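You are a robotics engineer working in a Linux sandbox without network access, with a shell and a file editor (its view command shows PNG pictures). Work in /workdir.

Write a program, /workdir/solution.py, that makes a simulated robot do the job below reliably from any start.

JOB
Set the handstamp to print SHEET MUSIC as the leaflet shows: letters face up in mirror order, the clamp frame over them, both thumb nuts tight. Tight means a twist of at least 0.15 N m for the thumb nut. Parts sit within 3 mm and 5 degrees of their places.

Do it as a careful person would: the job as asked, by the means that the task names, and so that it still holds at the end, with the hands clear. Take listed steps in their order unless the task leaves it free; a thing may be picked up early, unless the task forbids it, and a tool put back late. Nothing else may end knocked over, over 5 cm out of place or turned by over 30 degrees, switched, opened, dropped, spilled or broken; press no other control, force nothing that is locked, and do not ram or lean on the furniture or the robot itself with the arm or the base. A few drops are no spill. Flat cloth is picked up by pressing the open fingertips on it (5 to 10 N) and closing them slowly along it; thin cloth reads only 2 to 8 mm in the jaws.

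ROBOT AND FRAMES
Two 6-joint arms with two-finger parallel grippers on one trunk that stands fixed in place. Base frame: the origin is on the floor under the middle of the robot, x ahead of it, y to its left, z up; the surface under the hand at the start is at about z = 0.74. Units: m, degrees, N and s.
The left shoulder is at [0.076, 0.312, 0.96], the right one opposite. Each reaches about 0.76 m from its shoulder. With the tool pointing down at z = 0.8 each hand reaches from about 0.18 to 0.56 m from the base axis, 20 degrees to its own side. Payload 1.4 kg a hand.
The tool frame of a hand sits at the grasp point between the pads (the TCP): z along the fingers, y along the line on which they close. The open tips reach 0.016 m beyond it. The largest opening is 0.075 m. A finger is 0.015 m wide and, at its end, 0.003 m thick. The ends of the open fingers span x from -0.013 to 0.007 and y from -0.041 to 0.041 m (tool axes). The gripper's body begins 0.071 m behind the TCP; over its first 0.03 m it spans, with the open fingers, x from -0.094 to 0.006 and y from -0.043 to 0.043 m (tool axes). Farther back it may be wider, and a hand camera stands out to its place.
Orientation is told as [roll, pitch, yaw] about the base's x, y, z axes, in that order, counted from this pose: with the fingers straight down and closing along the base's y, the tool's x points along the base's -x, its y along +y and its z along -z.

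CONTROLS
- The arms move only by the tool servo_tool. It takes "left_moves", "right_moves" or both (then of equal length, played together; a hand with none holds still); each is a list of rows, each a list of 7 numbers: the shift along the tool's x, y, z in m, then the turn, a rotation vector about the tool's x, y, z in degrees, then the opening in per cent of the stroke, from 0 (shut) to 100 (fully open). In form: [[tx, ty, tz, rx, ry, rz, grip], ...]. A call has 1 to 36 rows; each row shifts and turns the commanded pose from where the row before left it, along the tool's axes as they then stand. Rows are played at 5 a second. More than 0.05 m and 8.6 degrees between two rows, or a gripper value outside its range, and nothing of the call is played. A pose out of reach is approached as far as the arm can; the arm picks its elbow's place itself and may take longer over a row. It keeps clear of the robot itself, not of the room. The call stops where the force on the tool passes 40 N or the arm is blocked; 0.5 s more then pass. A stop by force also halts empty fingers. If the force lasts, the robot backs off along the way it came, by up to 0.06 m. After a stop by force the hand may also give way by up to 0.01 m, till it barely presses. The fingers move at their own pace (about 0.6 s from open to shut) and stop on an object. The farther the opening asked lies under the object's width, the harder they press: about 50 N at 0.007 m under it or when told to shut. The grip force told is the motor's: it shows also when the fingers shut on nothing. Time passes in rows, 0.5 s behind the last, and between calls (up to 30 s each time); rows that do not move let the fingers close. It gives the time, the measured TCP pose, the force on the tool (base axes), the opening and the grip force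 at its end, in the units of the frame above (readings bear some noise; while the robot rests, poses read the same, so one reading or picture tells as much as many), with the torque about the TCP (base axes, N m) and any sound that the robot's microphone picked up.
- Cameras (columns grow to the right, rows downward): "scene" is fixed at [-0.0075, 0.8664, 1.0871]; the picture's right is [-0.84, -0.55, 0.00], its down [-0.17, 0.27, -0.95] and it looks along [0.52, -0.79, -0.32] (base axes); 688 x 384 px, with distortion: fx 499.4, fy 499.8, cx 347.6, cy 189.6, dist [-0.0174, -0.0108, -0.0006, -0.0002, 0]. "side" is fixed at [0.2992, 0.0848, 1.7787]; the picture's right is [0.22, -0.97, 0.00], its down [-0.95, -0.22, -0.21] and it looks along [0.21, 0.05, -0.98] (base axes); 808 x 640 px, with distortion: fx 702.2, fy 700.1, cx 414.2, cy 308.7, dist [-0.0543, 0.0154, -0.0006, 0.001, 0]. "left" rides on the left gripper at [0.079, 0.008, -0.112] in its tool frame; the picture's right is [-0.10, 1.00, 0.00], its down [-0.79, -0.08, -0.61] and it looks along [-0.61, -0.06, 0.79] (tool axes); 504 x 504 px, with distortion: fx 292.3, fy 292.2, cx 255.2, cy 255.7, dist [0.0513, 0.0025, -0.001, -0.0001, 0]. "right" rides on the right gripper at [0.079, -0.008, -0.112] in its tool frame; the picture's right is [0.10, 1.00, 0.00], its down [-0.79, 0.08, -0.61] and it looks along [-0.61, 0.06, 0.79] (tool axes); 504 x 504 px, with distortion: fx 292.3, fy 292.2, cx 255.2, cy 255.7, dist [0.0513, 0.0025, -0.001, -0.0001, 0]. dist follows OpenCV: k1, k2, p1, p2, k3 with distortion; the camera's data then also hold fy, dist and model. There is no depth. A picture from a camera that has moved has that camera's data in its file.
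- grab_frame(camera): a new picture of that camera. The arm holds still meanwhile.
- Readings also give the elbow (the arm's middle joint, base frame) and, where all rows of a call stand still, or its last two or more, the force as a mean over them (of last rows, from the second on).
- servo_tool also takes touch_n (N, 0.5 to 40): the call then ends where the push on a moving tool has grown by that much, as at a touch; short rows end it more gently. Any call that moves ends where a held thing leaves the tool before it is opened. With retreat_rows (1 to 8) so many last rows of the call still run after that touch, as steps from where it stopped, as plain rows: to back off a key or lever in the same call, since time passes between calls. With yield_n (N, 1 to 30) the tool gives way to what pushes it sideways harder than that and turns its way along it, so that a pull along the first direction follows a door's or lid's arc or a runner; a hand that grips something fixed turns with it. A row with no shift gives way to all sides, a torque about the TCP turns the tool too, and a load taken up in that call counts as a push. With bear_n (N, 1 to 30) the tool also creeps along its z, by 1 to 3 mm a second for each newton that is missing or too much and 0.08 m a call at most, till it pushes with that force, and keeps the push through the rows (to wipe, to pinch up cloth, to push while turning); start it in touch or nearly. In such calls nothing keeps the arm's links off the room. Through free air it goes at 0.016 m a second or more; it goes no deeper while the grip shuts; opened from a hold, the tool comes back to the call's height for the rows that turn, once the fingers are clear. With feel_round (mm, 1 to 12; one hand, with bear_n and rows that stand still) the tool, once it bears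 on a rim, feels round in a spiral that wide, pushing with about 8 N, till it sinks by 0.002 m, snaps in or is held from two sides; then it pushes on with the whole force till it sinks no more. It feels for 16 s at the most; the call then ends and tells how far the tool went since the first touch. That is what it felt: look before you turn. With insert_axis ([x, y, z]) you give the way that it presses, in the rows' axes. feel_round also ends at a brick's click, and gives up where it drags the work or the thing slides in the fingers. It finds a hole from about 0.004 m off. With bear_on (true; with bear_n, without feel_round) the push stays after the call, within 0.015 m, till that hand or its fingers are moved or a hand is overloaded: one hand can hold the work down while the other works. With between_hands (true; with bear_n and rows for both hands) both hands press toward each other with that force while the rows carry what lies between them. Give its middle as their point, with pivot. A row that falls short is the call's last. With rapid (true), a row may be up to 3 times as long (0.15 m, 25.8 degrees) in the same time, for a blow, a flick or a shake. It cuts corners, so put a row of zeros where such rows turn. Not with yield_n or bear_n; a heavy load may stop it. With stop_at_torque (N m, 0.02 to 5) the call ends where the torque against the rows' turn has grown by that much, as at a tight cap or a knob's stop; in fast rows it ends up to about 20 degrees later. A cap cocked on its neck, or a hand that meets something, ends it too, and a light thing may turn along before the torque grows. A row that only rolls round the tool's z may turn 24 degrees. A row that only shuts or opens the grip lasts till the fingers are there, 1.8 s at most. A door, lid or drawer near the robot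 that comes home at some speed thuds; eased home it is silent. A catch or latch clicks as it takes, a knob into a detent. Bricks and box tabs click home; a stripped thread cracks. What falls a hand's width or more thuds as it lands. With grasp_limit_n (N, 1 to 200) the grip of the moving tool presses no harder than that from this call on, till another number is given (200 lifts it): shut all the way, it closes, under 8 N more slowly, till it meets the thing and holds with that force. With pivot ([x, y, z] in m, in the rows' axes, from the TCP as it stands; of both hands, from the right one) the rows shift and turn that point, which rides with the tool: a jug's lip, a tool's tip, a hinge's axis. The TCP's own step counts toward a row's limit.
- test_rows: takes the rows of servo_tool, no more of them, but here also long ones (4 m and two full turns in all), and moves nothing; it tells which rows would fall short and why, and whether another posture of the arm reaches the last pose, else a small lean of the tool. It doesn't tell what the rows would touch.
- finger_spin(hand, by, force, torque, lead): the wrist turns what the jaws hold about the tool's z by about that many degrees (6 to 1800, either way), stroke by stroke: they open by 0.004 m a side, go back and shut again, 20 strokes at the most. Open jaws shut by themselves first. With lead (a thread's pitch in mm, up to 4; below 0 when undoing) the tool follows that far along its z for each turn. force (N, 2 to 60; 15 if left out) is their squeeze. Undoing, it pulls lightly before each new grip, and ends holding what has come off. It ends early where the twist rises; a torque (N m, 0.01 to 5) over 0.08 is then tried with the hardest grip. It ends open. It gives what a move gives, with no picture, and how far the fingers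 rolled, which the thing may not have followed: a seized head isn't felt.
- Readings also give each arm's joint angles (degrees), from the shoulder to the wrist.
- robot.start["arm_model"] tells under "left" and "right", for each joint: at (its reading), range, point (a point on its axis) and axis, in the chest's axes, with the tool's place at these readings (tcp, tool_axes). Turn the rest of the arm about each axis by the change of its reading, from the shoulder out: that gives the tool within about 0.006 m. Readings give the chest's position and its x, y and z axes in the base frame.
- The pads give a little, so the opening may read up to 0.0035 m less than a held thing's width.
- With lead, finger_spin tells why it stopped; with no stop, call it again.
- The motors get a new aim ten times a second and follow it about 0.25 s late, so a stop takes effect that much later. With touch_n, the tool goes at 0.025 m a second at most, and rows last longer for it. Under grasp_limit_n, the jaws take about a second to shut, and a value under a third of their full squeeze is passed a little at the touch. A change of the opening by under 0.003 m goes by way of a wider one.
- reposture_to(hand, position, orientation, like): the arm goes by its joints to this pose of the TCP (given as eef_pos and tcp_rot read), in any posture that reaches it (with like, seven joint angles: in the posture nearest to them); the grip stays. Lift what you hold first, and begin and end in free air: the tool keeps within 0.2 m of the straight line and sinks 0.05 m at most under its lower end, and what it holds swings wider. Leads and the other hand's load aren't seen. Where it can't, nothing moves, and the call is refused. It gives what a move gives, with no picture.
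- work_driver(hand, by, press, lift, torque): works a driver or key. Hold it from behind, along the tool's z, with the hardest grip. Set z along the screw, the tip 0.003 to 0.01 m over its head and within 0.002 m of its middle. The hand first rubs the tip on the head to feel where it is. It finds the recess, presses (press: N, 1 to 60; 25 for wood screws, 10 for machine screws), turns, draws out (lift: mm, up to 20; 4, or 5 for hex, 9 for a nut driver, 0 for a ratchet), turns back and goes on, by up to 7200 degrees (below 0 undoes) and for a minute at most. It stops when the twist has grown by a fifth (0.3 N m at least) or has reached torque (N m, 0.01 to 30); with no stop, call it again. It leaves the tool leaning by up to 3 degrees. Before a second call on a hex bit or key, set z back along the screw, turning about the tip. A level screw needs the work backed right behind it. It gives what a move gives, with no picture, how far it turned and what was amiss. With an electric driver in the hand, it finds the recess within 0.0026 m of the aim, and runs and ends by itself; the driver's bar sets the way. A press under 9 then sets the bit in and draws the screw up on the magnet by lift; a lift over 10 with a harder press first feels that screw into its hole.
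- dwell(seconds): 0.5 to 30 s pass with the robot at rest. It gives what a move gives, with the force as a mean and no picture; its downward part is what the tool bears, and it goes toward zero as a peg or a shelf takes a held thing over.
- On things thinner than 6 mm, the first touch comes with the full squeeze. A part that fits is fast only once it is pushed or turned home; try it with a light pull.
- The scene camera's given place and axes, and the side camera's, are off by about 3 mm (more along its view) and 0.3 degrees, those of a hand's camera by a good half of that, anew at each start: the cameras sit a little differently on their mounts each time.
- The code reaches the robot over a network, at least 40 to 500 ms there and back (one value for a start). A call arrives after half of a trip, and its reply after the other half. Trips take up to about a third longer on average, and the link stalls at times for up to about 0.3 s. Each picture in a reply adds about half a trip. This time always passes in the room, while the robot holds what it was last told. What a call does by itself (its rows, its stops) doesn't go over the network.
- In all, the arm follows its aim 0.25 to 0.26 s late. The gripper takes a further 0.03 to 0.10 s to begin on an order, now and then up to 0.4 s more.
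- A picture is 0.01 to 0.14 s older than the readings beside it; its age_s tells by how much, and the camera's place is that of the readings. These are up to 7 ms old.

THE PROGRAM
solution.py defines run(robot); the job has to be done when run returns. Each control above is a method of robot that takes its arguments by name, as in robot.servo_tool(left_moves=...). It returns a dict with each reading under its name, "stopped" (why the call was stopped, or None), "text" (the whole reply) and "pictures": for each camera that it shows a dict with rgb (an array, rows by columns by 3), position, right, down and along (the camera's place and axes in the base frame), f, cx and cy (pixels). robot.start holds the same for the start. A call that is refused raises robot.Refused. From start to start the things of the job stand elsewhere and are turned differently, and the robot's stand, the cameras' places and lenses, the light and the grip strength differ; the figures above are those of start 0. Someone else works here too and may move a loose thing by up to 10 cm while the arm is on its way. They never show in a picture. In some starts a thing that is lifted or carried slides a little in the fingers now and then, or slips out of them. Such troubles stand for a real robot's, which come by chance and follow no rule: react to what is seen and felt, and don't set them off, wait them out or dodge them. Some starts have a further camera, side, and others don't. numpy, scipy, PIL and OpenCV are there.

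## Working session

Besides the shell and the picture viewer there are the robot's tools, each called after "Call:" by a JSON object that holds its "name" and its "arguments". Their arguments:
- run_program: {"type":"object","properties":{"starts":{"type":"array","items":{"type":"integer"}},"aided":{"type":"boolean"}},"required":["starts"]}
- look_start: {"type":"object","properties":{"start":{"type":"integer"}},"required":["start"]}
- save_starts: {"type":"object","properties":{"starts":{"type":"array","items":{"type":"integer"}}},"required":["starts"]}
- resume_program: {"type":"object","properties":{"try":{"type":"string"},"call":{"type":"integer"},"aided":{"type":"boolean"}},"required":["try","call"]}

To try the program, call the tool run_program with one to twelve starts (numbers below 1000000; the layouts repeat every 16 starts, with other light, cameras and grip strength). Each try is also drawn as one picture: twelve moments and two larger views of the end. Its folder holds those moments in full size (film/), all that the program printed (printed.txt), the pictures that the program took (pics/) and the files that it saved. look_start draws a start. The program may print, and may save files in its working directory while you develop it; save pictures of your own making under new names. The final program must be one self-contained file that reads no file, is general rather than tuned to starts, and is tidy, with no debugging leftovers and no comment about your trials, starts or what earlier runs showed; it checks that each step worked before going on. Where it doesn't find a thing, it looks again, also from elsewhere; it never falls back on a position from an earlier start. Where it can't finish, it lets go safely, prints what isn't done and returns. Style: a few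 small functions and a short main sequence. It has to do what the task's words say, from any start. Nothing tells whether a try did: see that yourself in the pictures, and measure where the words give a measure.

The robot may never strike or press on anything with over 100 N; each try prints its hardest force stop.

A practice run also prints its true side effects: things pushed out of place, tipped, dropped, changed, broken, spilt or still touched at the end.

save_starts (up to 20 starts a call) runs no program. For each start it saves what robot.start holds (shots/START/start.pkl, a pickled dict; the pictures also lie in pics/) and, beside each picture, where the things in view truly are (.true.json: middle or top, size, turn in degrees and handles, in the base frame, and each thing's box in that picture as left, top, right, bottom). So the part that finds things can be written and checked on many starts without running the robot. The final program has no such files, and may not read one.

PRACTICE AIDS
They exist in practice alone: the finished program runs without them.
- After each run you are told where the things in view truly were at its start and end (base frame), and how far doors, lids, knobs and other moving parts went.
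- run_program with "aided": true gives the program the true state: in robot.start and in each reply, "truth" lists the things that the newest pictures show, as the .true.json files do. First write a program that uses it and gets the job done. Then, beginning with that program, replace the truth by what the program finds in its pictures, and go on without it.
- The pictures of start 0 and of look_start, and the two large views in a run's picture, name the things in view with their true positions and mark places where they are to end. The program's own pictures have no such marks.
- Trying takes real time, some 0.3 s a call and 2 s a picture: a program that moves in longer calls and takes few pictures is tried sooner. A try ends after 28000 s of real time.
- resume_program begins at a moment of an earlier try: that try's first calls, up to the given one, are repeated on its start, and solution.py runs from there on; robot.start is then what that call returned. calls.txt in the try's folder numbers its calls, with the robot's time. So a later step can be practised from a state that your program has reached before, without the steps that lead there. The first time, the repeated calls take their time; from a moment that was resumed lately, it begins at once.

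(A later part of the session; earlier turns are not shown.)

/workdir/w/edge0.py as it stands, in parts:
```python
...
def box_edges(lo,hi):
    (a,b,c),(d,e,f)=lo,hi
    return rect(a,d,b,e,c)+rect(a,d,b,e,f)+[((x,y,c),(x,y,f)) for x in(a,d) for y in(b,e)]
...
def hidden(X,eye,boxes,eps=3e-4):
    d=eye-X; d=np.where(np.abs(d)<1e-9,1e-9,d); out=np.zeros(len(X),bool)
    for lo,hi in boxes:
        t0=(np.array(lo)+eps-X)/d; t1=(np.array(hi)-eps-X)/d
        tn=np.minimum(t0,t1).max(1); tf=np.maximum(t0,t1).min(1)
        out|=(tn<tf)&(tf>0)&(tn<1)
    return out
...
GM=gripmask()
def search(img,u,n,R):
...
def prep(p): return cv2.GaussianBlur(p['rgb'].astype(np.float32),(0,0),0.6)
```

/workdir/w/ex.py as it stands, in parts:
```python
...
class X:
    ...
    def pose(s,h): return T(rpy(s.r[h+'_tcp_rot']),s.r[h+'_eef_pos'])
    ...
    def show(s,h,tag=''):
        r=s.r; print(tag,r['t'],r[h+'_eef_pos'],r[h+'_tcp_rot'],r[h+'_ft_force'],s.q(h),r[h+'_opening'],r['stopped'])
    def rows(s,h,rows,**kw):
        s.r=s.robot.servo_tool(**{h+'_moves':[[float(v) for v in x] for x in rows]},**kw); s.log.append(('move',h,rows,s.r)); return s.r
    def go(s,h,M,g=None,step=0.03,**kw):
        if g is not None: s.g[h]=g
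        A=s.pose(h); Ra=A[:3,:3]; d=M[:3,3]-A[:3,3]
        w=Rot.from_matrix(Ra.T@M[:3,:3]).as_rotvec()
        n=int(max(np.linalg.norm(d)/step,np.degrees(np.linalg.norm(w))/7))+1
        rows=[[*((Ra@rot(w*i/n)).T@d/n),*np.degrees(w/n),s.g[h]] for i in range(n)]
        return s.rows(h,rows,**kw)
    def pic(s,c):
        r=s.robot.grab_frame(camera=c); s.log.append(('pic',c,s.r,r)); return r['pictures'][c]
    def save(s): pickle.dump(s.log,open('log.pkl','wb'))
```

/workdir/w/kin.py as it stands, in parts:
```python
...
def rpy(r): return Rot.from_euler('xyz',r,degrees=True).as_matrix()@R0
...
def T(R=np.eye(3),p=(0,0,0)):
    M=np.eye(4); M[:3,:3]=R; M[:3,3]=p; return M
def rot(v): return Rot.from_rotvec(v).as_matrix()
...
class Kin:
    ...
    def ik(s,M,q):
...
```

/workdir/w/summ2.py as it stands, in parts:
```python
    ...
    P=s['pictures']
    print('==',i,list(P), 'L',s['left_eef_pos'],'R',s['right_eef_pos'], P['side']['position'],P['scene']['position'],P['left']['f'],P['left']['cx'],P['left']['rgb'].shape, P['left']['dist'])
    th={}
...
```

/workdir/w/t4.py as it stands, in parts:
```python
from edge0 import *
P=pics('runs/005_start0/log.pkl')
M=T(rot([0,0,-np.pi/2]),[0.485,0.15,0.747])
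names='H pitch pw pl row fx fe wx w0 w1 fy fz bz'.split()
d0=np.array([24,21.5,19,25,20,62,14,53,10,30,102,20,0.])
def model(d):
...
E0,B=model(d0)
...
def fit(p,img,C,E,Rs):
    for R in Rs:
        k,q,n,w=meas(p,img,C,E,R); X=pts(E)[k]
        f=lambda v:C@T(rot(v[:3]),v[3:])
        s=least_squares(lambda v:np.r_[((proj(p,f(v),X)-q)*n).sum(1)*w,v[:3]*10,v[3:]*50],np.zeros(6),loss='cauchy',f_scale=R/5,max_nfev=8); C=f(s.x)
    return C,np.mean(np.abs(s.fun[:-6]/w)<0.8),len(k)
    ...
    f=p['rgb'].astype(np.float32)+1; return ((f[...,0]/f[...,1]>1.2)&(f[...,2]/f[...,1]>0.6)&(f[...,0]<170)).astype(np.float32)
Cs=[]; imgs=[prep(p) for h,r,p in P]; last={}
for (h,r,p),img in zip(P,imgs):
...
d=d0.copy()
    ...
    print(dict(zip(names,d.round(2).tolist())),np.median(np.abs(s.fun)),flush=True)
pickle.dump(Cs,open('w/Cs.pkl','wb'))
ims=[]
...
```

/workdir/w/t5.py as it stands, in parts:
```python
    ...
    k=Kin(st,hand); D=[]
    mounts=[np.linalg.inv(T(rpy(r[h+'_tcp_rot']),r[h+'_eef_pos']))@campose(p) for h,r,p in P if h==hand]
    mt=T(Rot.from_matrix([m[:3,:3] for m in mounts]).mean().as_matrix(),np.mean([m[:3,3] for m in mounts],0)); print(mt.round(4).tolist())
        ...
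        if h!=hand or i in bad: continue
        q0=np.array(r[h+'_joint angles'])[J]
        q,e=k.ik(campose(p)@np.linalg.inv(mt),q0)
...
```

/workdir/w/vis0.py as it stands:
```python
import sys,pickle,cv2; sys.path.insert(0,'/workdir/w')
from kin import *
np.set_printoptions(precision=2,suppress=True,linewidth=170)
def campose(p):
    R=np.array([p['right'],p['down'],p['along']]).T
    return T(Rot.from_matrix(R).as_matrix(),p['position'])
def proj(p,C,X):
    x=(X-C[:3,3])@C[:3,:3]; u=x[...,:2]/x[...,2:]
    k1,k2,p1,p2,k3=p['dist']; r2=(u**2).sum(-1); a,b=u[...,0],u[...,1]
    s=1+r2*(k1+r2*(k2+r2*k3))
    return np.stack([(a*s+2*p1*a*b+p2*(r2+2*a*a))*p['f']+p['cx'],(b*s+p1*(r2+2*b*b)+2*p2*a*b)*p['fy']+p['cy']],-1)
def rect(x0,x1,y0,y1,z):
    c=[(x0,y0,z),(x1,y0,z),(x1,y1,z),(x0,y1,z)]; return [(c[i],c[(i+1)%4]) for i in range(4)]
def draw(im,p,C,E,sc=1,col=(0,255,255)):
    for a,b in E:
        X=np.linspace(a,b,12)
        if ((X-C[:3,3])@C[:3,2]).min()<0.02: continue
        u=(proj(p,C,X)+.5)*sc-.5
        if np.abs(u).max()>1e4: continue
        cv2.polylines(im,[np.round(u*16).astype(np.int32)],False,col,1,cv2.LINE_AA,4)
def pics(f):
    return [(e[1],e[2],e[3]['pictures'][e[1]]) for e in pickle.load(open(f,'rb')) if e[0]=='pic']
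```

```bash
cd /workdir; cat > w/t6.py <<'E'
exec(open('w/t4.py').read().split("Cs=[]; imgs")[0].replace("[24,21.5,19,25,20,62,14,53,10,30,102,20,0.]","[24,21.5,18.8,24.8,20,62.15,14.15,53,10.4,29.7,102,20,0.]"))
log=pickle.load(open('runs/005_start0/log.pkl','rb')); st=log[0][1]
Cs=pickle.load(open('w/Cs.pkl','rb')); imgs=[prep(p) for h,r,p in P]
bad={22,23,24,25,26,27,28,30,32,38,42}
def log6(D): return np.r_[np.degrees(Rot.from_matrix(D[:3,:3]).as_rotvec()),D[:3,3]*1000]
def exp6(v): return T(rot(np.radians(v[:3])),v[3:]/1000)
out={}
for hand in('left','right'):
    k=Kin(st,hand)
    mounts=[np.linalg.inv(T(rpy(r[h+'_tcp_rot']),r[h+'_eef_pos']))@campose(p) for h,r,p in P if h==hand]
    mt=T(Rot.from_matrix([m[:3,:3] for m in mounts]).mean().as_matrix(),np.mean([m[:3,3] for m in mounts],0))
    I=[i for i in range(len(P)) if P[i][0]==hand]
    Q={i:k.ik(campose(P[i][2])@np.linalg.inv(mt),np.array(P[i][1][hand+'_joint angles'])[J])[0] for i in I}
    pred=lambda v,i:k.fk(Q[i]+v[:6])@exp6(v[6:12])@mt
    s=least_squares(lambda v:np.r_[np.concatenate([log6(np.linalg.inv(M@Cs[i])@pred(v,i))*[3,3,3,1,1,1] for i in I if i not in bad]),v*.1],np.zeros(12))
    D=[]; qprev=k.at
    for i in I:
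        Cs[i],sc,n=fit(P[i][2],imgs[i],np.linalg.inv(M)@pred(s.x,i),E0,[6,4,3,2,2])
        q=Q[i]; Mq,Pq,Aq=k.fk(q,True); com=(Mq@[-.044,0,-.1,1])[:3]
        ms=[(0.5*(Pq[1]+Pq[2]),1.0,1),(0.5*(Pq[2]+Pq[3]),1.0,2),(Pq[3],0.4,2),(Pq[4],0.4,3),(com,0.8,5)]
        tau=np.array([sum(np.cross(c-Pq[j],[0,0,-9.81*m])@Aq[j] for c,m,l in ms if l>=j) for j in range(6)])
        D.append((q,M@Cs[i]@np.linalg.inv(mt),tau,np.sign(q-qprev),sc)); qprev=q
    print([round(d[4],2) for d in D]); out[hand]=D
pickle.dump(out,open('w/D.pkl','wb')); pickle.dump(Cs,open('w/Cs2.pkl','wb'))
E
python3 w/t6.py
cat > w/t7.py <<'E'
from edge0 import *
st=pickle.load(open('runs/005_start0/log.pkl','rb'))[0][1]; out=pickle.load(open('w/D.pkl','rb'))
def log6(D): return np.r_[np.degrees(Rot.from_matrix(D[:3,:3]).as_rotvec()),D[:3,3]*1000]
def exp6(v): return T(rot(np.radians(v[:3])),v[3:]/1000)
G=['off','mount','grav','base','dir','sgn','gain']
for hand in out:
    k=Kin(st,hand); D=[d for d in out[hand] if d[4]>.85]
    for use in(['off'],['off','mount'],['off','mount','grav'],['off','mount','base'],['off','mount','dir'],['off','mount','sgn'],['off','mount','gain'],['off','mount','base','grav'],['off','mount','base','dir'],['off','mount','base','dir','grav','sgn']):
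        mask=np.repeat([g in use for g in G],6)
        def res(x):
            v=np.zeros(42); v[mask]=x; v=v.reshape(-1,6); o=[]
            B=T(p=(.06,.3 if hand=='left' else -.3,.92))
            for q,Tt,tau,dr,sc in D:
                E=B@exp6(v[3])@np.linalg.inv(B)@k.fk(q+v[0]+v[2]*tau+v[4]*dr+v[5]*np.tanh(tau*20)+v[6]*(q-k.at)/100)@exp6(v[1])
                o.append(log6(np.linalg.inv(Tt)@E)*[3,3,3,1,1,1])
            return np.r_[np.concatenate(o),x*0.2]
        s=least_squares(res,np.zeros(mask.sum()))
        print(hand,len(D),use,np.sqrt((s.fun[:-mask.sum()].reshape(-1,6)**2).mean(0))/[3,3,3,1,1,1]); print('      ',*s.x.reshape(-1,6))
E
python3 w/t7.py
```

```text
[np.float64(0.99), np.float64(0.95), np.float64(0.9), np.float64(0.92), np.float64(0.94), np.float64(0.99), np.float64(1.0), np.float64(0.99), np.float64(0.99), np.float64(0.94), np.float64(0.97), np.float64(1.0), np.float64(0.91), np.float64(0.94), np.float64(0.92), np.float64(0.94), np.float64(0.9), np.float64(0.99), np.float64(0.98), np.float64(0.95), np.float64(0.92), np.float64(0.95)]
[np.float64(1.0), np.float64(0.92), np.float64(0.91), np.float64(0.99), np.float64(0.76), np.float64(0.99), np.float64(0.91), np.float64(0.96), np.float64(1.0), np.float64(0.96), np.float64(0.93), np.float64(0.92), np.float64(0.93), np.float64(1.0), np.float64(0.68), np.float64(1.0), np.float64(0.93), np.float64(0.94), np.float64(1.0), np.float64(0.9), np.float64(0.99), np.float64(0.89)]
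left 22 ['off'] [0.24 0.12 0.17 1.46 1.43 0.67]
       [ 0.84  0.86 -1.53  1.03  2.13 -3.45]
left 22 ['off', 'mount'] [0.18 0.11 0.17 1.07 0.94 0.6 ]
       [ 0.77  0.44 -0.82  0.67  1.94 -1.85] [-0.32  0.05  1.71 -1.7   0.18  0.25]
left 22 ['off', 'mount', 'grav'] [0.13 0.16 0.15 0.91 0.83 0.63]
       [ 0.78  0.84 -0.79  0.39  1.9  -1.96] [-0.35  0.02  1.6  -1.57  0.47 -0.39] [-0.   -0.02 -0.03  0.66 -0.75  0.01]
left 22 ['off', 'mount', 'base'] [0.08 0.06 0.14 0.59 0.72 0.69]
       [ 0.31  0.7   0.2   0.11  1.72 -2.08] [-0.18 -0.02  1.53 -1.72  0.72 -1.43] [ 0.12 -0.65 -0.31  2.8  -1.97  0.6 ]
left 22 ['off', 'mount', 'dir'] [0.17 0.13 0.13 0.86 0.61 0.48]
       [ 0.77  0.63 -0.97  0.73  1.92 -1.91] [-0.3  -0.03  1.67 -1.67  0.31 -0.55] [-0.11  0.05  0.12 -0.01 -0.   -0.04]
left 22 ['off', 'mount', 'sgn'] [0.16 0.11 0.17 1.04 0.95 0.61]
       [ 0.77  0.24 -0.38 -0.02  1.95 -1.87] [-0.31  0.07  1.7  -1.65  0.22 -0.26] [-0.    0.24 -0.38  0.59 -0.08  0.19]
left 22 ['off', 'mount', 'gain'] [0.13 0.16 0.15 0.74 0.86 0.6 ]
       [ 0.9   0.68 -0.98  0.74  1.9  -1.94] [-0.33  0.    1.54 -1.34  0.52 -0.7 ] [-0.25  0.24  0.8  -0.14  0.53 -0.13]
left 22 ['off', 'mount', 'base', 'grav'] [0.06 0.06 0.13 0.58 0.69 0.47]
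       [ 0.3   1.08  0.7   0.12  1.65 -2.12] [-0.21 -0.12  1.5  -1.87  0.79  0.29] [-0.    0.04 -0.1   0.76  1.67  0.04] [-0.15 -1.59 -0.3   3.85 -2.49  0.29]
left 22 ['off', 'mount', 'base', 'dir'] [0.08 0.06 0.08 0.47 0.45 0.5 ]
       [ 0.3   0.79 -0.1   0.34  1.71 -2.13] [-0.17 -0.07  1.53 -1.88  0.79 -2.26] [ 0.1  -0.61 -0.29  2.48 -2.25 -0.65] [-0.12  0.02  0.04 -0.01 -0.05 -0.05]
left 22 ['off', 'mount', 'base', 'dir', 'grav', 'sgn'] [0.06 0.05 0.08 0.43 0.46 0.4 ]
       [ 0.29  0.4   0.31 -0.01  1.65 -2.16] [-0.19 -0.14  1.51 -2.    0.85 -1.23] [ 0.    0.03 -0.12  0.62  0.8   0.  ] [-0.03 -1.15 -0.29  3.33 -2.6  -0.86] [-0.11  0.    0.03  0.01 -0.03 -0.05] [-0.    0.4   0.31  0.25  0.04  0.05]
right 20 ['off'] [0.39 0.29 0.14 2.46 2.82 1.35]
       [ 1.01 -3.91  6.91 -6.54 -0.84 -2.29]
right 20 ['off', 'mount'] [0.41 0.27 0.18 1.85 2.37 1.1 ]
       [ 0.93 -2.49  5.27 -6.02 -0.93 -1.69] [-0.37 -0.34 -0.65  1.73 -1.35 -5.44]
right 20 ['off', 'mount', 'grav'] [0.45 0.25 0.2  1.71 1.97 1.32]
       [ 0.86 -5.04  6.43 -5.4  -0.95 -1.51] [-0.42 -0.28 -0.89  2.18 -0.81 -4.26] [ 0.    0.18 -0.13 -1.05  0.44 -0.  ]
right 20 ['off', 'mount', 'base'] [0.04 0.06 0.1  0.83 0.57 0.29]
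       [-0.29 -0.3  -0.7  -3.24 -1.88 -2.01] [-0.19 -0.11 -1.41  1.81 -0.78  2.95] [ -0.8    0.21  -0.29 -19.01  -0.76   2.84]
right 20 ['off', 'mount', 'dir'] [0.41 0.28 0.09 1.03 2.03 1.31]
       [ 0.91 -1.85  5.05 -6.5  -0.99 -1.72] [ -0.35  -0.4   -0.58   1.83  -1.49 -10.19] [-0.22 -0.03 -0.15  0.1  -0.19 -0.05]
right 20 ['off', 'mount', 'sgn'] [0.41 0.25 0.18 1.85 2.38 1.1 ]
       [ 0.93 -1.27  2.65 -3.   -0.95 -1.69] [-0.37 -0.35 -0.65  1.73 -1.35 -5.09] [-0.   -1.27  2.65 -3.    0.04 -0.1 ]
right 20 ['off', 'mount', 'gain'] [0.39 0.25 0.22 1.33 1.51 1.59]
       [ 0.95 -3.42  5.5  -6.45 -0.92 -1.56] [-0.23 -0.28 -0.77  1.33 -1.03 -2.24] [ 1.04 -0.04 -2.88  0.08 -0.    0.05]
right 20 ['off', 'mount', 'base', 'grav'] [0.03 0.07 0.1  0.8  0.56 0.3 ]
       [-0.29 -1.03 -1.4  -3.39 -1.91 -2.03] [-0.18 -0.13 -1.36  1.7  -0.87  2.61] [ 0.    0.03  0.12  0.28 -0.43 -0.01] [ -1.     0.41  -0.29 -18.92  -0.68   2.29]
right 20 ['off', 'mount', 'base', 'dir'] [0.05 0.07 0.07 0.34 0.45 0.3 ]
       [-0.27  0.34 -1.1  -3.21 -1.9  -2.07] [-0.22 -0.12 -1.24  2.16 -1.07 -1.5 ] [ -0.67  -0.03  -0.27 -17.51  -0.26   0.33] [-0.16 -0.01 -0.   -0.02 -0.09 -0.06]
right 20 ['off', 'mount', 'base', 'dir', 'grav', 'sgn'] [0.06 0.06 0.05 0.32 0.46 0.3 ]
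       [-0.28  0.26 -0.72 -1.58 -1.92 -2.07] [-0.22 -0.1  -1.27  2.23 -1.05 -0.69] [-0.    0.02  0.09 -0.13  0.5   0.01] [ -0.29  -0.47  -0.28 -17.21   0.14   0.4 ] [-0.16 -0.01 -0.   -0.02 -0.03 -0.06] [ 0.    0.26 -0.72 -1.58  0.1   0.21]
```

```bash
cd /workdir
cat > solution.py <<'E'
import sys; sys.path.insert(0,'/workdir/w')
from ex import *
def run(robot):
    x=X(robot); h='left'
    x.go('right',T(rpy([0,0,0]),[0.26,-0.3,1.0]))
    R=rpy([0,-90,-20])
    x.go(h,T(R,[0.55,0.12,1.30]))
    for roll,g in[(0,100),(0,0),(90,0),(90,100),(-90,100)]:
        x.go(h,T(R@rot([0,0,np.radians(roll)]),[0.55,0.12,1.30]),g); x.rows(h,[[0]*6+[g]]*3); x.show(h); x.pic('side'); x.pic('left')
    x.go(h,T(R,[0.55,0.12,1.30]),100)
    x.go(h,T(rpy([0,0,0]),[0.40,0.10,0.95]),100)
    x.go('right',T(rpy([75,0,0])@rot([0,0,np.radians(-90)]),[0.40,-0.12,1.02])); x.show('right')
    for yaw in(0,60,-90):
        x.go(h,T(rpy([0,0,yaw]),[0.40,0.10,0.95]),100); x.pic('right')
    x.save()
E
```

```text
(no output)
```

Call:
{"name": "run_program", "arguments": {"starts": [0]}}

```text
start 0: the program ran to its end; ended at 43 s after 31 calls; force stops 0; side effects: none; picture: runs/006_start0/film.png
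truly, at the start (base frame, m): letter s block middle [0.512, -0.151, 0.765], turned 113.0 degrees; letter h block middle [0.585, 0.402, 0.765], turned 119.0 degrees; letter e block middle [0.575, -0.025, 0.765], turned 79.0 degrees; letter e block middle [0.519, 0.431, 0.765], turned -180.0 degrees; letter t block middle [0.31, 0.15, 0.758], turned 62.0 degrees; letter m block middle [0.348, 0.508, 0.749], turned 7.0 degrees; letter u block middle [0.552, -0.196, 0.765], turned 3.0 degrees; letter s block middle [0.353, 0.251, 0.758], turned 176.0 degrees; letter i block middle [0.346, 0.425, 0.751], turned 83.0 degrees; letter c block middle [0.523, -0.113, 0.765], turned 100.0 degrees; clamp frame middle [0.587, 0.15, 0.764], turned -90.0 degrees; thumb nut middle [0.354, 0.047, 0.747], turned -29.0 degrees; thumb nut middle [0.623, 0.004, 0.754], turned 38.0 degrees; stamp mount middle [0.485, 0.15, 0.768], turned -90.0 degrees; stamp project board middle [0.515, 0.15, 0.743], turned -90.0 degrees
truly, at the end (base frame, m): letter s block middle [0.512, -0.151, 0.765], turned 113.0 degrees; letter h block middle [0.585, 0.402, 0.765], turned 119.0 degrees; letter e block middle [0.575, -0.025, 0.765], turned 79.0 degrees; letter e block middle [0.519, 0.431, 0.765], turned -180.0 degrees; letter t block middle [0.31, 0.15, 0.758], turned 62.0 degrees; letter m block middle [0.348, 0.508, 0.749], turned 7.0 degrees; letter u block middle [0.552, -0.196, 0.765], turned 3.0 degrees; letter s block middle [0.353, 0.251, 0.758], turned 176.0 degrees; letter i block middle [0.346, 0.425, 0.751], turned 83.0 degrees; letter c block middle [0.523, -0.113, 0.765], turned 100.0 degrees; clamp frame middle [0.587, 0.15, 0.764], turned -90.0 degrees; thumb nut middle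 [0.354, 0.047, 0.747], turned -29.0 degrees; thumb nut middle [0.623, 0.004, 0.754], turned 38.0 degrees; stamp mount middle [0.485, 0.15, 0.768], turned -90.0 degrees; stamp project board middle [0.515, 0.15, 0.743], turned -90.0 degrees; frame rest middle [0.587, 0.15, 0.754], turned -90.0 degrees
truly, parts that move: closet door slides from 0 (shut) to 880 (open) mm: 880 at the start, 880 to 880 on the way, 880 at the end
 8.9 [0.5505, 0.119, 1.3002] [-127.6, -90.0, 107.5] [-1.3, 1.2, -2.7] [20.3  9.3 65.2 15.5 90.3  0.1] 0.075 None
 11.3 [0.5506, 0.1198, 1.3003] [-128.5, -89.9, 108.5] [0.7, -0.2, 0.4] [20.3  9.3 65.2 15.5 90.3  0.1] 0.0 None
 16.3 [0.5518, 0.1189, 1.2995] [89.8, 0.0, -110.1] [2.5, -0.1, 1.2] [ 27.3   5.8  80.1   4.4  97.1 -90. ] 0.0 None
 19.3 [0.5502, 0.1198, 1.2979] [90.0, 0.2, -109.9] [0.5, 0.1, -0.4] [ 27.4   5.2  81.3   3.4  97.5 -90.2] 0.0748 None
 22.6 [0.5496, 0.1188, 1.2992] [90.0, 25.9, -109.7] [0.9, -1.7, 1.7] [  26.9    4.1   86.7   -0.7   97.2 -115.9] 0.0748 None
 34.5 [0.3965, -0.122, 1.0207] [0.0, -75.0, 89.8] [-5.7, 2.9, -1.7] [  4.9   9.9 103.8  48.   15.8 -71. ] 0.075 None
```

```bash
cd /workdir; cat > w/t8.py <<'E'
from edge0 import *
import glob
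P=pics(sorted(glob.glob('runs/*/log.pkl'))[-1]); ims=[]
S=3
for h,r,p in P:
    if h!='side': continue
    M=T(rpy(r['left_tcp_rot']),r['left_eef_pos']); C=campose(p)
    v=M[:3,:3].T@(C[:3,3]-M[:3,3]); ax=1 if abs(v[0])>abs(v[1]) else 0
    a,z=np.meshgrid(np.arange(-130,130,1/2.),np.arange(-260,30,1/2.))
    X=np.zeros(a.shape+(3,)); X[...,ax]=a/1000; X[...,2]=z/1000
    if ax==1: X[...,0]=-0.044
    U=proj(p,C,X@M[:3,:3].T+M[:3,3]).astype(np.float32)
    im=cv2.remap(p['rgb'],U[...,0],U[...,1],cv2.INTER_CUBIC)[:,:,::-1]; im=(255*(im/255)**0.6).astype(np.uint8).copy()
    for x in range(-120,130,20): cv2.line(im,((x+130)*2,0),((x+130)*2,600),(0,255,255) if x==0 else (160,160,0),1); cv2.putText(im,str(x),((x+130)*2,12),0,.35,(0,0,255))
    for y in range(-240,30,20): cv2.line(im,(0,(y+260)*2),(520,(y+260)*2),(0,255,255) if y==0 else (160,160,0),1); cv2.putText(im,str(y),(0,(y+260)*2),0,.35,(0,0,255))
    print(v,ax); ims.append(im)
ims.append(cv2.resize(P[3][2]['rgb'][:,:,::-1],(520,580)))
cv2.imwrite('w/a.png',np.vstack([np.hstack(ims[:3]),np.hstack(ims[3:])]))
cv2.imwrite('w/b.png',np.hstack([p['rgb'][:,:,::-1] for h,r,p in P if h=='right']))
E
python3 w/t8.py
```

```text
[-0.48 -0.12 -0.22] 1
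[-0.48 -0.12 -0.22] 1
[-0.12  0.48 -0.23] 0
[-0.12  0.48 -0.22] 0
[ 0.1   0.48 -0.22] 0
```

View /workdir/w/a.png

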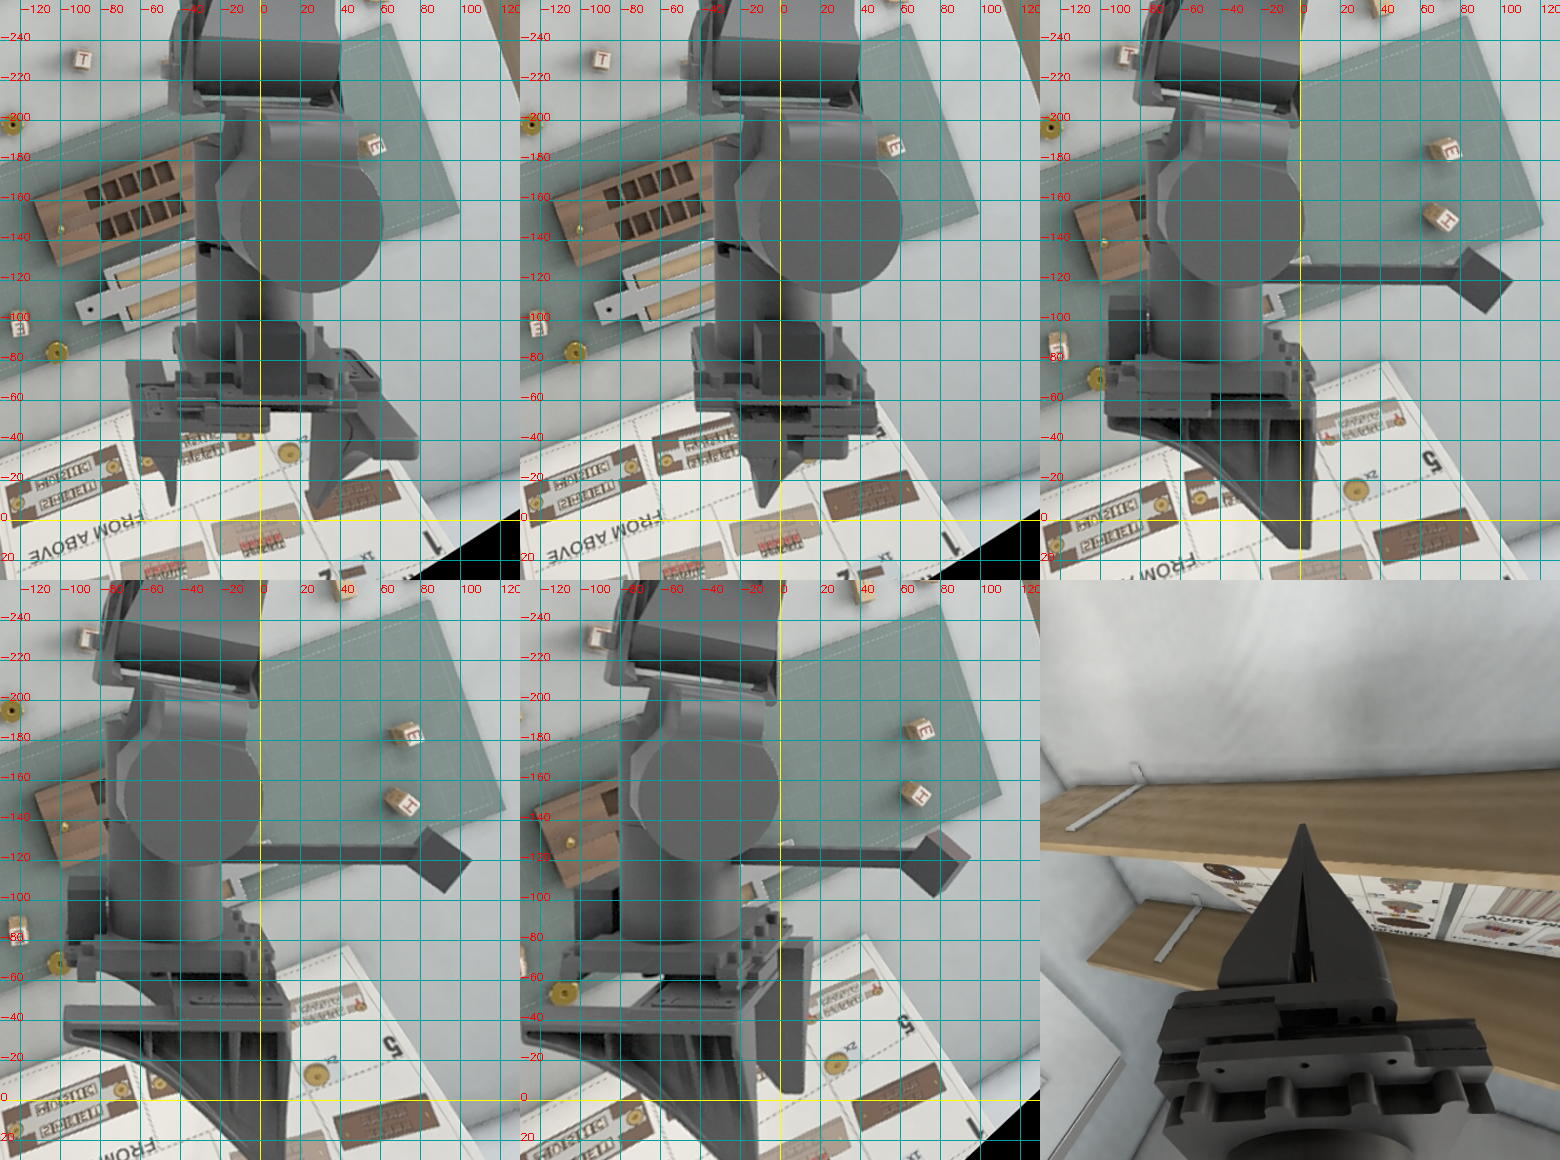

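View /workdir/w/b.png

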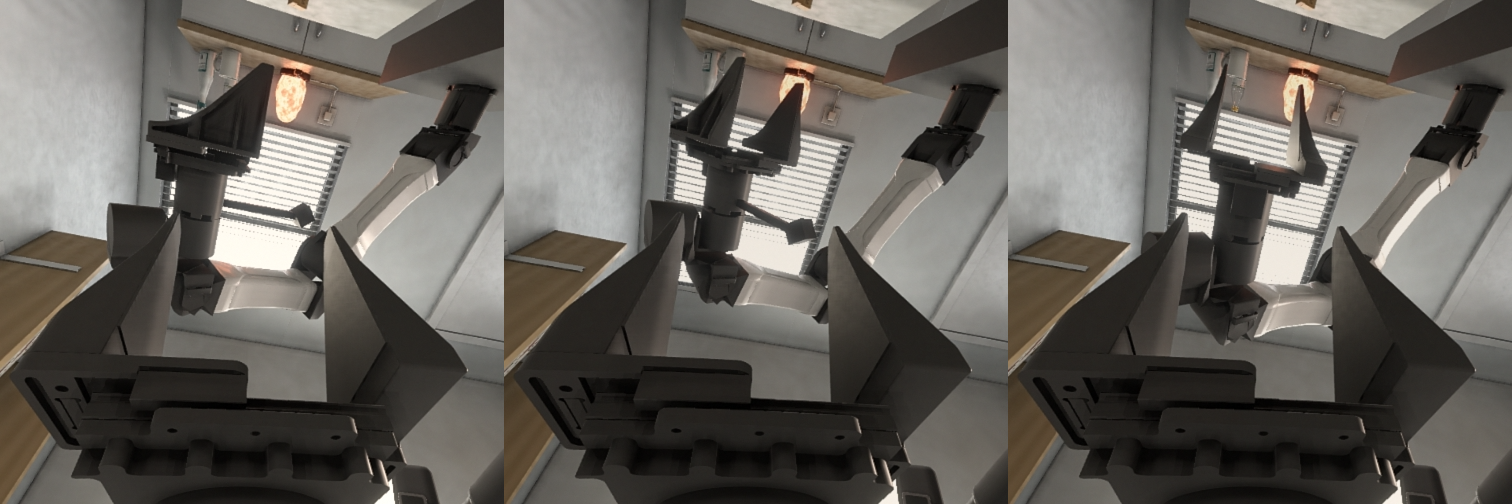

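```bash
cd /workdir
cat > w/t9.py <<'E'
from edge0 import *
import json
st=pickle.load(open('runs/005_start0/log.pkl','rb'))[0][1]; out=pickle.load(open('w/D.pkl','rb'))
def log6(D): return np.r_[np.degrees(Rot.from_matrix(D[:3,:3]).as_rotvec()),D[:3,3]*1000]
def exp6(v): return T(rot(np.radians(v[:3])),v[3:]/1000)
P=pics('runs/005_start0/log.pkl'); Cs=pickle.load(open('w/Cs2.pkl','rb')); M=T(rot([0,0,-np.pi/2]),[0.485,0.15,0.747])
V=[(p,M@C) for (h,r,p),C in zip(P,Cs)]
k=Kin(st,'left'); mt=np.array([[-0.0965, -0.7871, -0.6092, 0.0799], [0.9953, -0.0754, -0.0602, 0.0076], [0.0014, -0.6121, 0.7907, -0.1124], [0.0, 0.0, 0.0, 1.0]]); mt[:3,:3]=Rot.from_matrix(mt[:3,:3]).as_matrix()
B=T(p=(.06,.3,.92)); v=np.array([[0.31,0.7,0.2,0.11,1.72,-2.08],[-0.18,-0.02,1.53,-1.72,0.72,-1.43],[0.12,-0.65,-0.31,2.8,-1.97,0.6]])
for r in pickle.load(open('runs/004_start0/log.pkl','rb')):
    p=r['pictures']['left']; q,e=k.ik(campose(p)@np.linalg.inv(mt),k.at)
    V.append((p,B@exp6(v[2])@np.linalg.inv(B)@k.fk(q+v[0])@exp6(v[1])@mt))
pickle.dump(V,open('w/V0.pkl','wb'))
th=[t for t in json.load(open('shots/0/pics/000_side.true.json'))['things'] if 'letter' in t['name'] and t['tilt']==0]
names='fx fy hf by hb px py hp'.split(); d=np.array([9,12,10,9.3,33,8.5,8.8,35.5])
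def model(d):
    fx,fy,hf,by,hb,px,py,hp=d/1000
    Bx=[((-fx,-fy,0),(fx,fy,hf)),((-fx,-by,hf),(fx,by,hb)),((-px,-py,hb),(px,py,hp))]
    e=box_edges(*Bx[0]); e=[x for i,x in enumerate(e) if i not in(5,7)]
    return np.array(e+box_edges(*Bx[1])[4:]+box_edges(*Bx[2])[4:8]),Bx
E0,Bx=model(d); cnt=np.maximum((np.linalg.norm(E0[:,1]-E0[:,0],axis=1)/0.002).astype(int)-1,1)
idx=np.repeat(np.arange(len(E0)),cnt); fr=np.concatenate([(np.arange(c)+1)/(c+1) for c in cnt])
def pts(E): return E[idx,0]+(E[idx,1]-E[idx,0])*fr[:,None]
def meas(p,img,C,E,R):
    X=pts(E); D=E[idx,1]-E[idx,0]; D/=np.linalg.norm(D,axis=1)[:,None]
    u=proj(p,C,X); ok=~hidden(X,C[:3,3],Bx,1e-4)
    k=np.nonzero(ok)[0]; t=proj(p,C,X[k]+D[k]*1e-4)-u[k]; t/=np.linalg.norm(t,axis=1)[:,None]; n=t[:,::-1]*[1,-1]
    off,g=search(img,u[k],n,R); gd=g>4
    return k[gd],(u[k]+n*off[:,None])[gd],n[gd],np.minimum(g[gd]/15,1)
O=[]
for p,C in V:
    for t in th:
        Mb=T(rot([0,0,np.radians(t['yaw'])]),[*t['centre'][:2],t['foot_top_z'][0]]); Cb=np.linalg.inv(Mb)@C
        u=proj(p,Cb,np.array([[0,0,0],[0,0,.037]])); dist=np.linalg.norm(Cb[:3,3])
        if dist<0.33 and (-Cb[:3,3]@Cb[:3,2])>0.6*dist and u.min()>25 and u.max()<480 and not cv2.dilate(GM,np.ones((25,25)))[u[:,1].astype(int),u[:,0].astype(int)].any():
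            img=prep(p)
            for R in(6,4,3,2,2):
                kk,q,n,w=meas(p,img,Cb,E0,R); X=pts(E0)[kk]
                s=least_squares(lambda z:np.r_[((proj(p,np.linalg.inv(T(rot(z[:3]),z[3:]))@Cb,X)-q)*n).sum(1)*w,z[:3]*[300,300,50],z[3:]*[200,200,1000]],np.zeros(6),loss='cauchy',f_scale=R/4); Cb=np.linalg.inv(T(rot(s.x[:3]),s.x[3:]))@Cb
            O.append([t['name'][7],p,img,Cb,dist]); print(t['name'][7],round(dist,2),log6(np.linalg.inv(Mb)@C@np.linalg.inv(Cb)),np.median(abs(s.fun)).round(2))
O.sort(key=lambda o:o[4])
for it in range(3):
    E,Bx=model(d); U=O[:14]; Ms=[meas(o[1],o[2],o[3],E,1.5) for o in U]
    def res(v):
        X=pts(model(d+v[:8])[0]); return np.r_[np.concatenate([((proj(o[1],np.linalg.inv(exp6(z))@o[3],X[k])-q)*n).sum(1)*w for o,(k,q,n,w),z in zip(U,Ms,v[8:].reshape(-1,6))]),v[8:]*0.5]
    s=least_squares(res,np.zeros(8+6*len(U)),loss='cauchy',f_scale=.4); d=d+s.x[:8]
    for o,z in zip(U,s.x[8:].reshape(-1,6)): o[3]=np.linalg.inv(exp6(z))@o[3]
    print(dict(zip(names,d.round(2).tolist())))
ims=[]
for o in O[:12]:
    p=o[1]; u=proj(p,o[3],np.array([0,0,.018])); hh=int(8/o[4]); S=340/(2*hh)
    im=cv2.resize(p['rgb'],None,fx=S,fy=S,interpolation=cv2.INTER_CUBIC)[:,:,::-1].copy()
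    X=pts(E); X=X[~hidden(X,o[3][:3,3],Bx,1e-4)]
    for a in (proj(p,o[3],X)+.5)*S-.5: cv2.circle(im,tuple(np.round(a).astype(int).tolist()),1,(255,0,0),-1)
    im=cv2.getRectSubPix(im,(340,340),tuple((u*S).tolist())); cv2.putText(im,o[0]+(' +y' if o[3][1,3]>0 else ' -y'),(5,20),0,.7,(0,255,255),2); ims.append(im)
cv2.imwrite('w/a.png',np.vstack([np.hstack(ims[i:i+4]) for i in(0,4,8)]))
E
python3 w/t9.py | tail -40
```

```text
s 0.33 [  0.16   0.21  -0.12  -1.12  -2.99 -10.55] 0.26
e 0.33 [ 0.16  0.03 -1.97 -3.94 -4.84 -4.08] 0.2
s 0.29 [-0.06  0.49 -1.06  1.86  2.17 -9.38] 0.29
t 0.29 [-0.1  -0.2   0.59 -3.26  3.31 -4.86] 0.34
h 0.22 [-0.14  0.16  0.79 -3.1  -5.02 -4.79] 0.19
e 0.17 [ 0.04 -0.1   1.1  -1.83 -1.18 -1.75] 0.32
s 0.2 [-0.12 -1.21 -0.51 -1.29  0.43 -8.72] 0.36
{'fx': 9.11, 'fy': 12.1, 'hf': 10.66, 'by': 9.11, 'hb': 32.51, 'px': 8.56, 'py': 8.71, 'hp': 35.33}
{'fx': 9.14, 'fy': 12.1, 'hf': 10.69, 'by': 9.08, 'hb': 32.75, 'px': 8.55, 'py': 8.69, 'hp': 35.32}
{'fx': 9.19, 'fy': 12.07, 'hf': 10.59, 'by': 9.02, 'hb': 33.52, 'px': 8.54, 'py': 8.67, 'hp': 35.41}Traceback (most recent call last):
  File "/workdir/w/t9.py", line 56, in <module>
    cv2.imwrite('w/a.png',np.vstack([np.hstack(ims[i:i+4]) for i in(0,4,8)]))
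                                     ~~~~~~~~~^^^^^^^^^^^^
    return _nx.concatenate(arrs, 1, dtype=dtype, casting=casting)
           ~~~~~~~~~~~~~~~^^^^^^^^^^^^^^^^^^^^^^^^^^^^^^^^^^^^^^^
ValueError: need at least one array to concatenate
```

View /workdir/w/a.png

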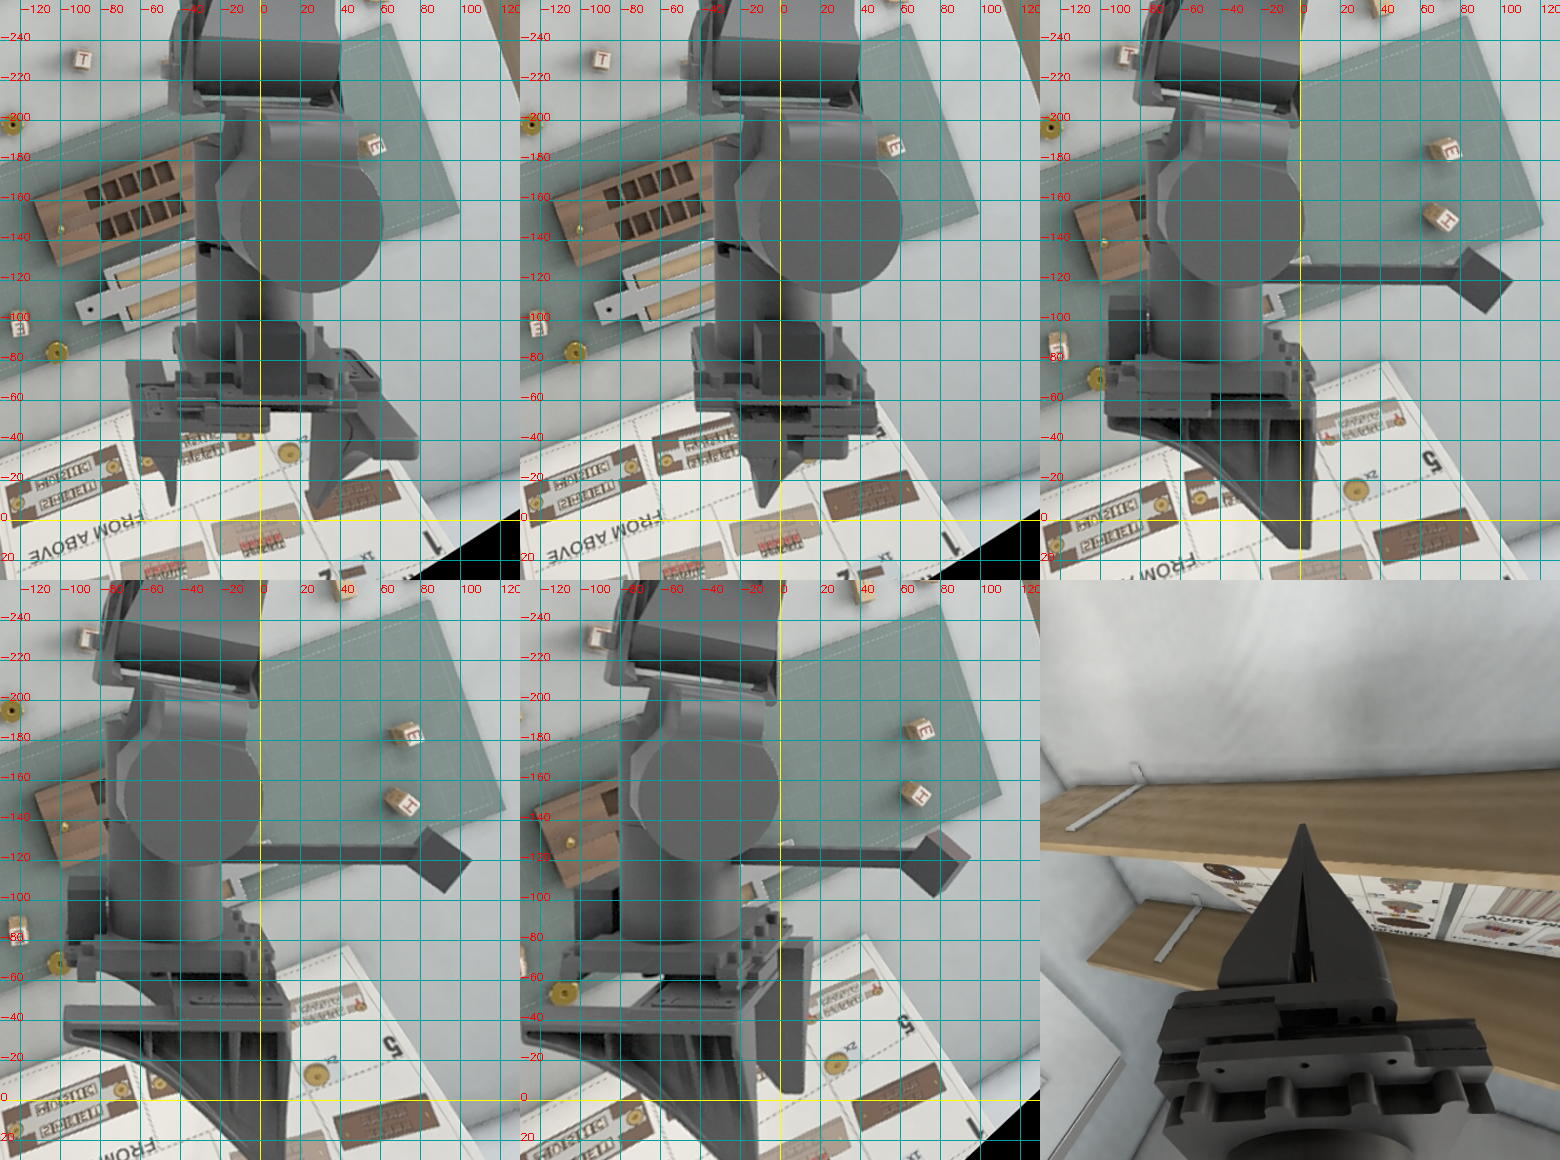

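```bash
cd /workdir; cat > solution.py <<'E'
import sys; sys.path.insert(0,'/workdir/w')
from ex import *
def run(robot):
    x=X(robot); rng=np.random.default_rng(1)
    for h in('left','right'):
        k=x.k[h]
        for t in sorted(robot.start['truth'],key=lambda t:t['centre'][1]):
            if not('letter' in t['name'] or 'nut' in t['name']): continue
            c=np.array(t['centre'])
            if (c[1]>0.1)!=(h=='left'): continue
            x.go(h,T(p=(0,0,0.06))@x.pose(h))
            for y0 in(-90,0,90):
                for tr in range(200):
                    R=rpy([rng.uniform(-20,20),rng.uniform(-30,10),y0+rng.uniform(-25,25)])
                    p=c+R@np.array([0.0,0,-0.055]); p[2]=max(p[2],0.82)
                    q,e=k.ik(T(R,p),k.at)
                    if e>1e-4 or q[2]<30 or abs(q[5])>112 or abs(q[3])>85: continue
                    x.go(h,T(R,p+[0,0,0.02])); x.go(h,T(R,p)); x.pic(h); break
        x.go(h,k.home)
    x.save()
E
```

```text
(no output)
```

Call:
{"name": "run_program", "arguments": {"starts": [0], "aided": true}}

```text
start 0: the program ran to its end; ended at 195 s after 116 calls; force stops 0; side effects: none; picture: runs/007_start0/film.png
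truly, at the start (base frame, m): letter s block middle [0.512, -0.151, 0.765], turned 113.0 degrees; letter h block middle [0.585, 0.402, 0.765], turned 119.0 degrees; letter e block middle [0.575, -0.025, 0.765], turned 79.0 degrees; letter e block middle [0.519, 0.431, 0.765], turned -180.0 degrees; letter t block middle [0.31, 0.15, 0.758], turned 62.0 degrees; letter m block middle [0.348, 0.508, 0.749], turned 7.0 degrees; letter u block middle [0.552, -0.196, 0.765], turned 3.0 degrees; letter s block middle [0.353, 0.251, 0.758], turned 176.0 degrees; letter i block middle [0.346, 0.425, 0.751], turned 83.0 degrees; letter c block middle [0.523, -0.113, 0.765], turned 100.0 degrees; clamp frame middle [0.587, 0.15, 0.764], turned -90.0 degrees; thumb nut middle [0.354, 0.047, 0.747], turned -29.0 degrees; thumb nut middle [0.623, 0.004, 0.754], turned 38.0 degrees; stamp mount middle [0.485, 0.15, 0.768], turned -90.0 degrees; stamp project board middle [0.515, 0.15, 0.743], turned -90.0 degrees
truly, at the end (base frame, m): letter s block middle [0.512, -0.151, 0.765], turned 113.0 degrees; letter h block middle [0.585, 0.402, 0.765], turned 119.0 degrees; letter e block middle [0.575, -0.025, 0.765], turned 79.0 degrees; letter e block middle [0.519, 0.431, 0.765], turned -180.0 degrees; letter t block middle [0.31, 0.15, 0.758], turned 62.0 degrees; letter m block middle [0.348, 0.508, 0.749], turned 7.0 degrees; letter u block middle [0.552, -0.196, 0.765], turned 3.0 degrees; letter s block middle [0.353, 0.251, 0.758], turned 176.0 degrees; letter i block middle [0.346, 0.425, 0.751], turned 83.0 degrees; letter c block middle [0.523, -0.113, 0.765], turned 100.0 degrees; clamp frame middle [0.587, 0.15, 0.764], turned -90.0 degrees; thumb nut middle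 [0.354, 0.047, 0.747], turned -29.0 degrees; thumb nut middle [0.623, 0.004, 0.754], turned 38.0 degrees; stamp mount middle [0.485, 0.15, 0.768], turned -90.0 degrees; stamp project board middle [0.515, 0.15, 0.743], turned -90.0 degrees
```

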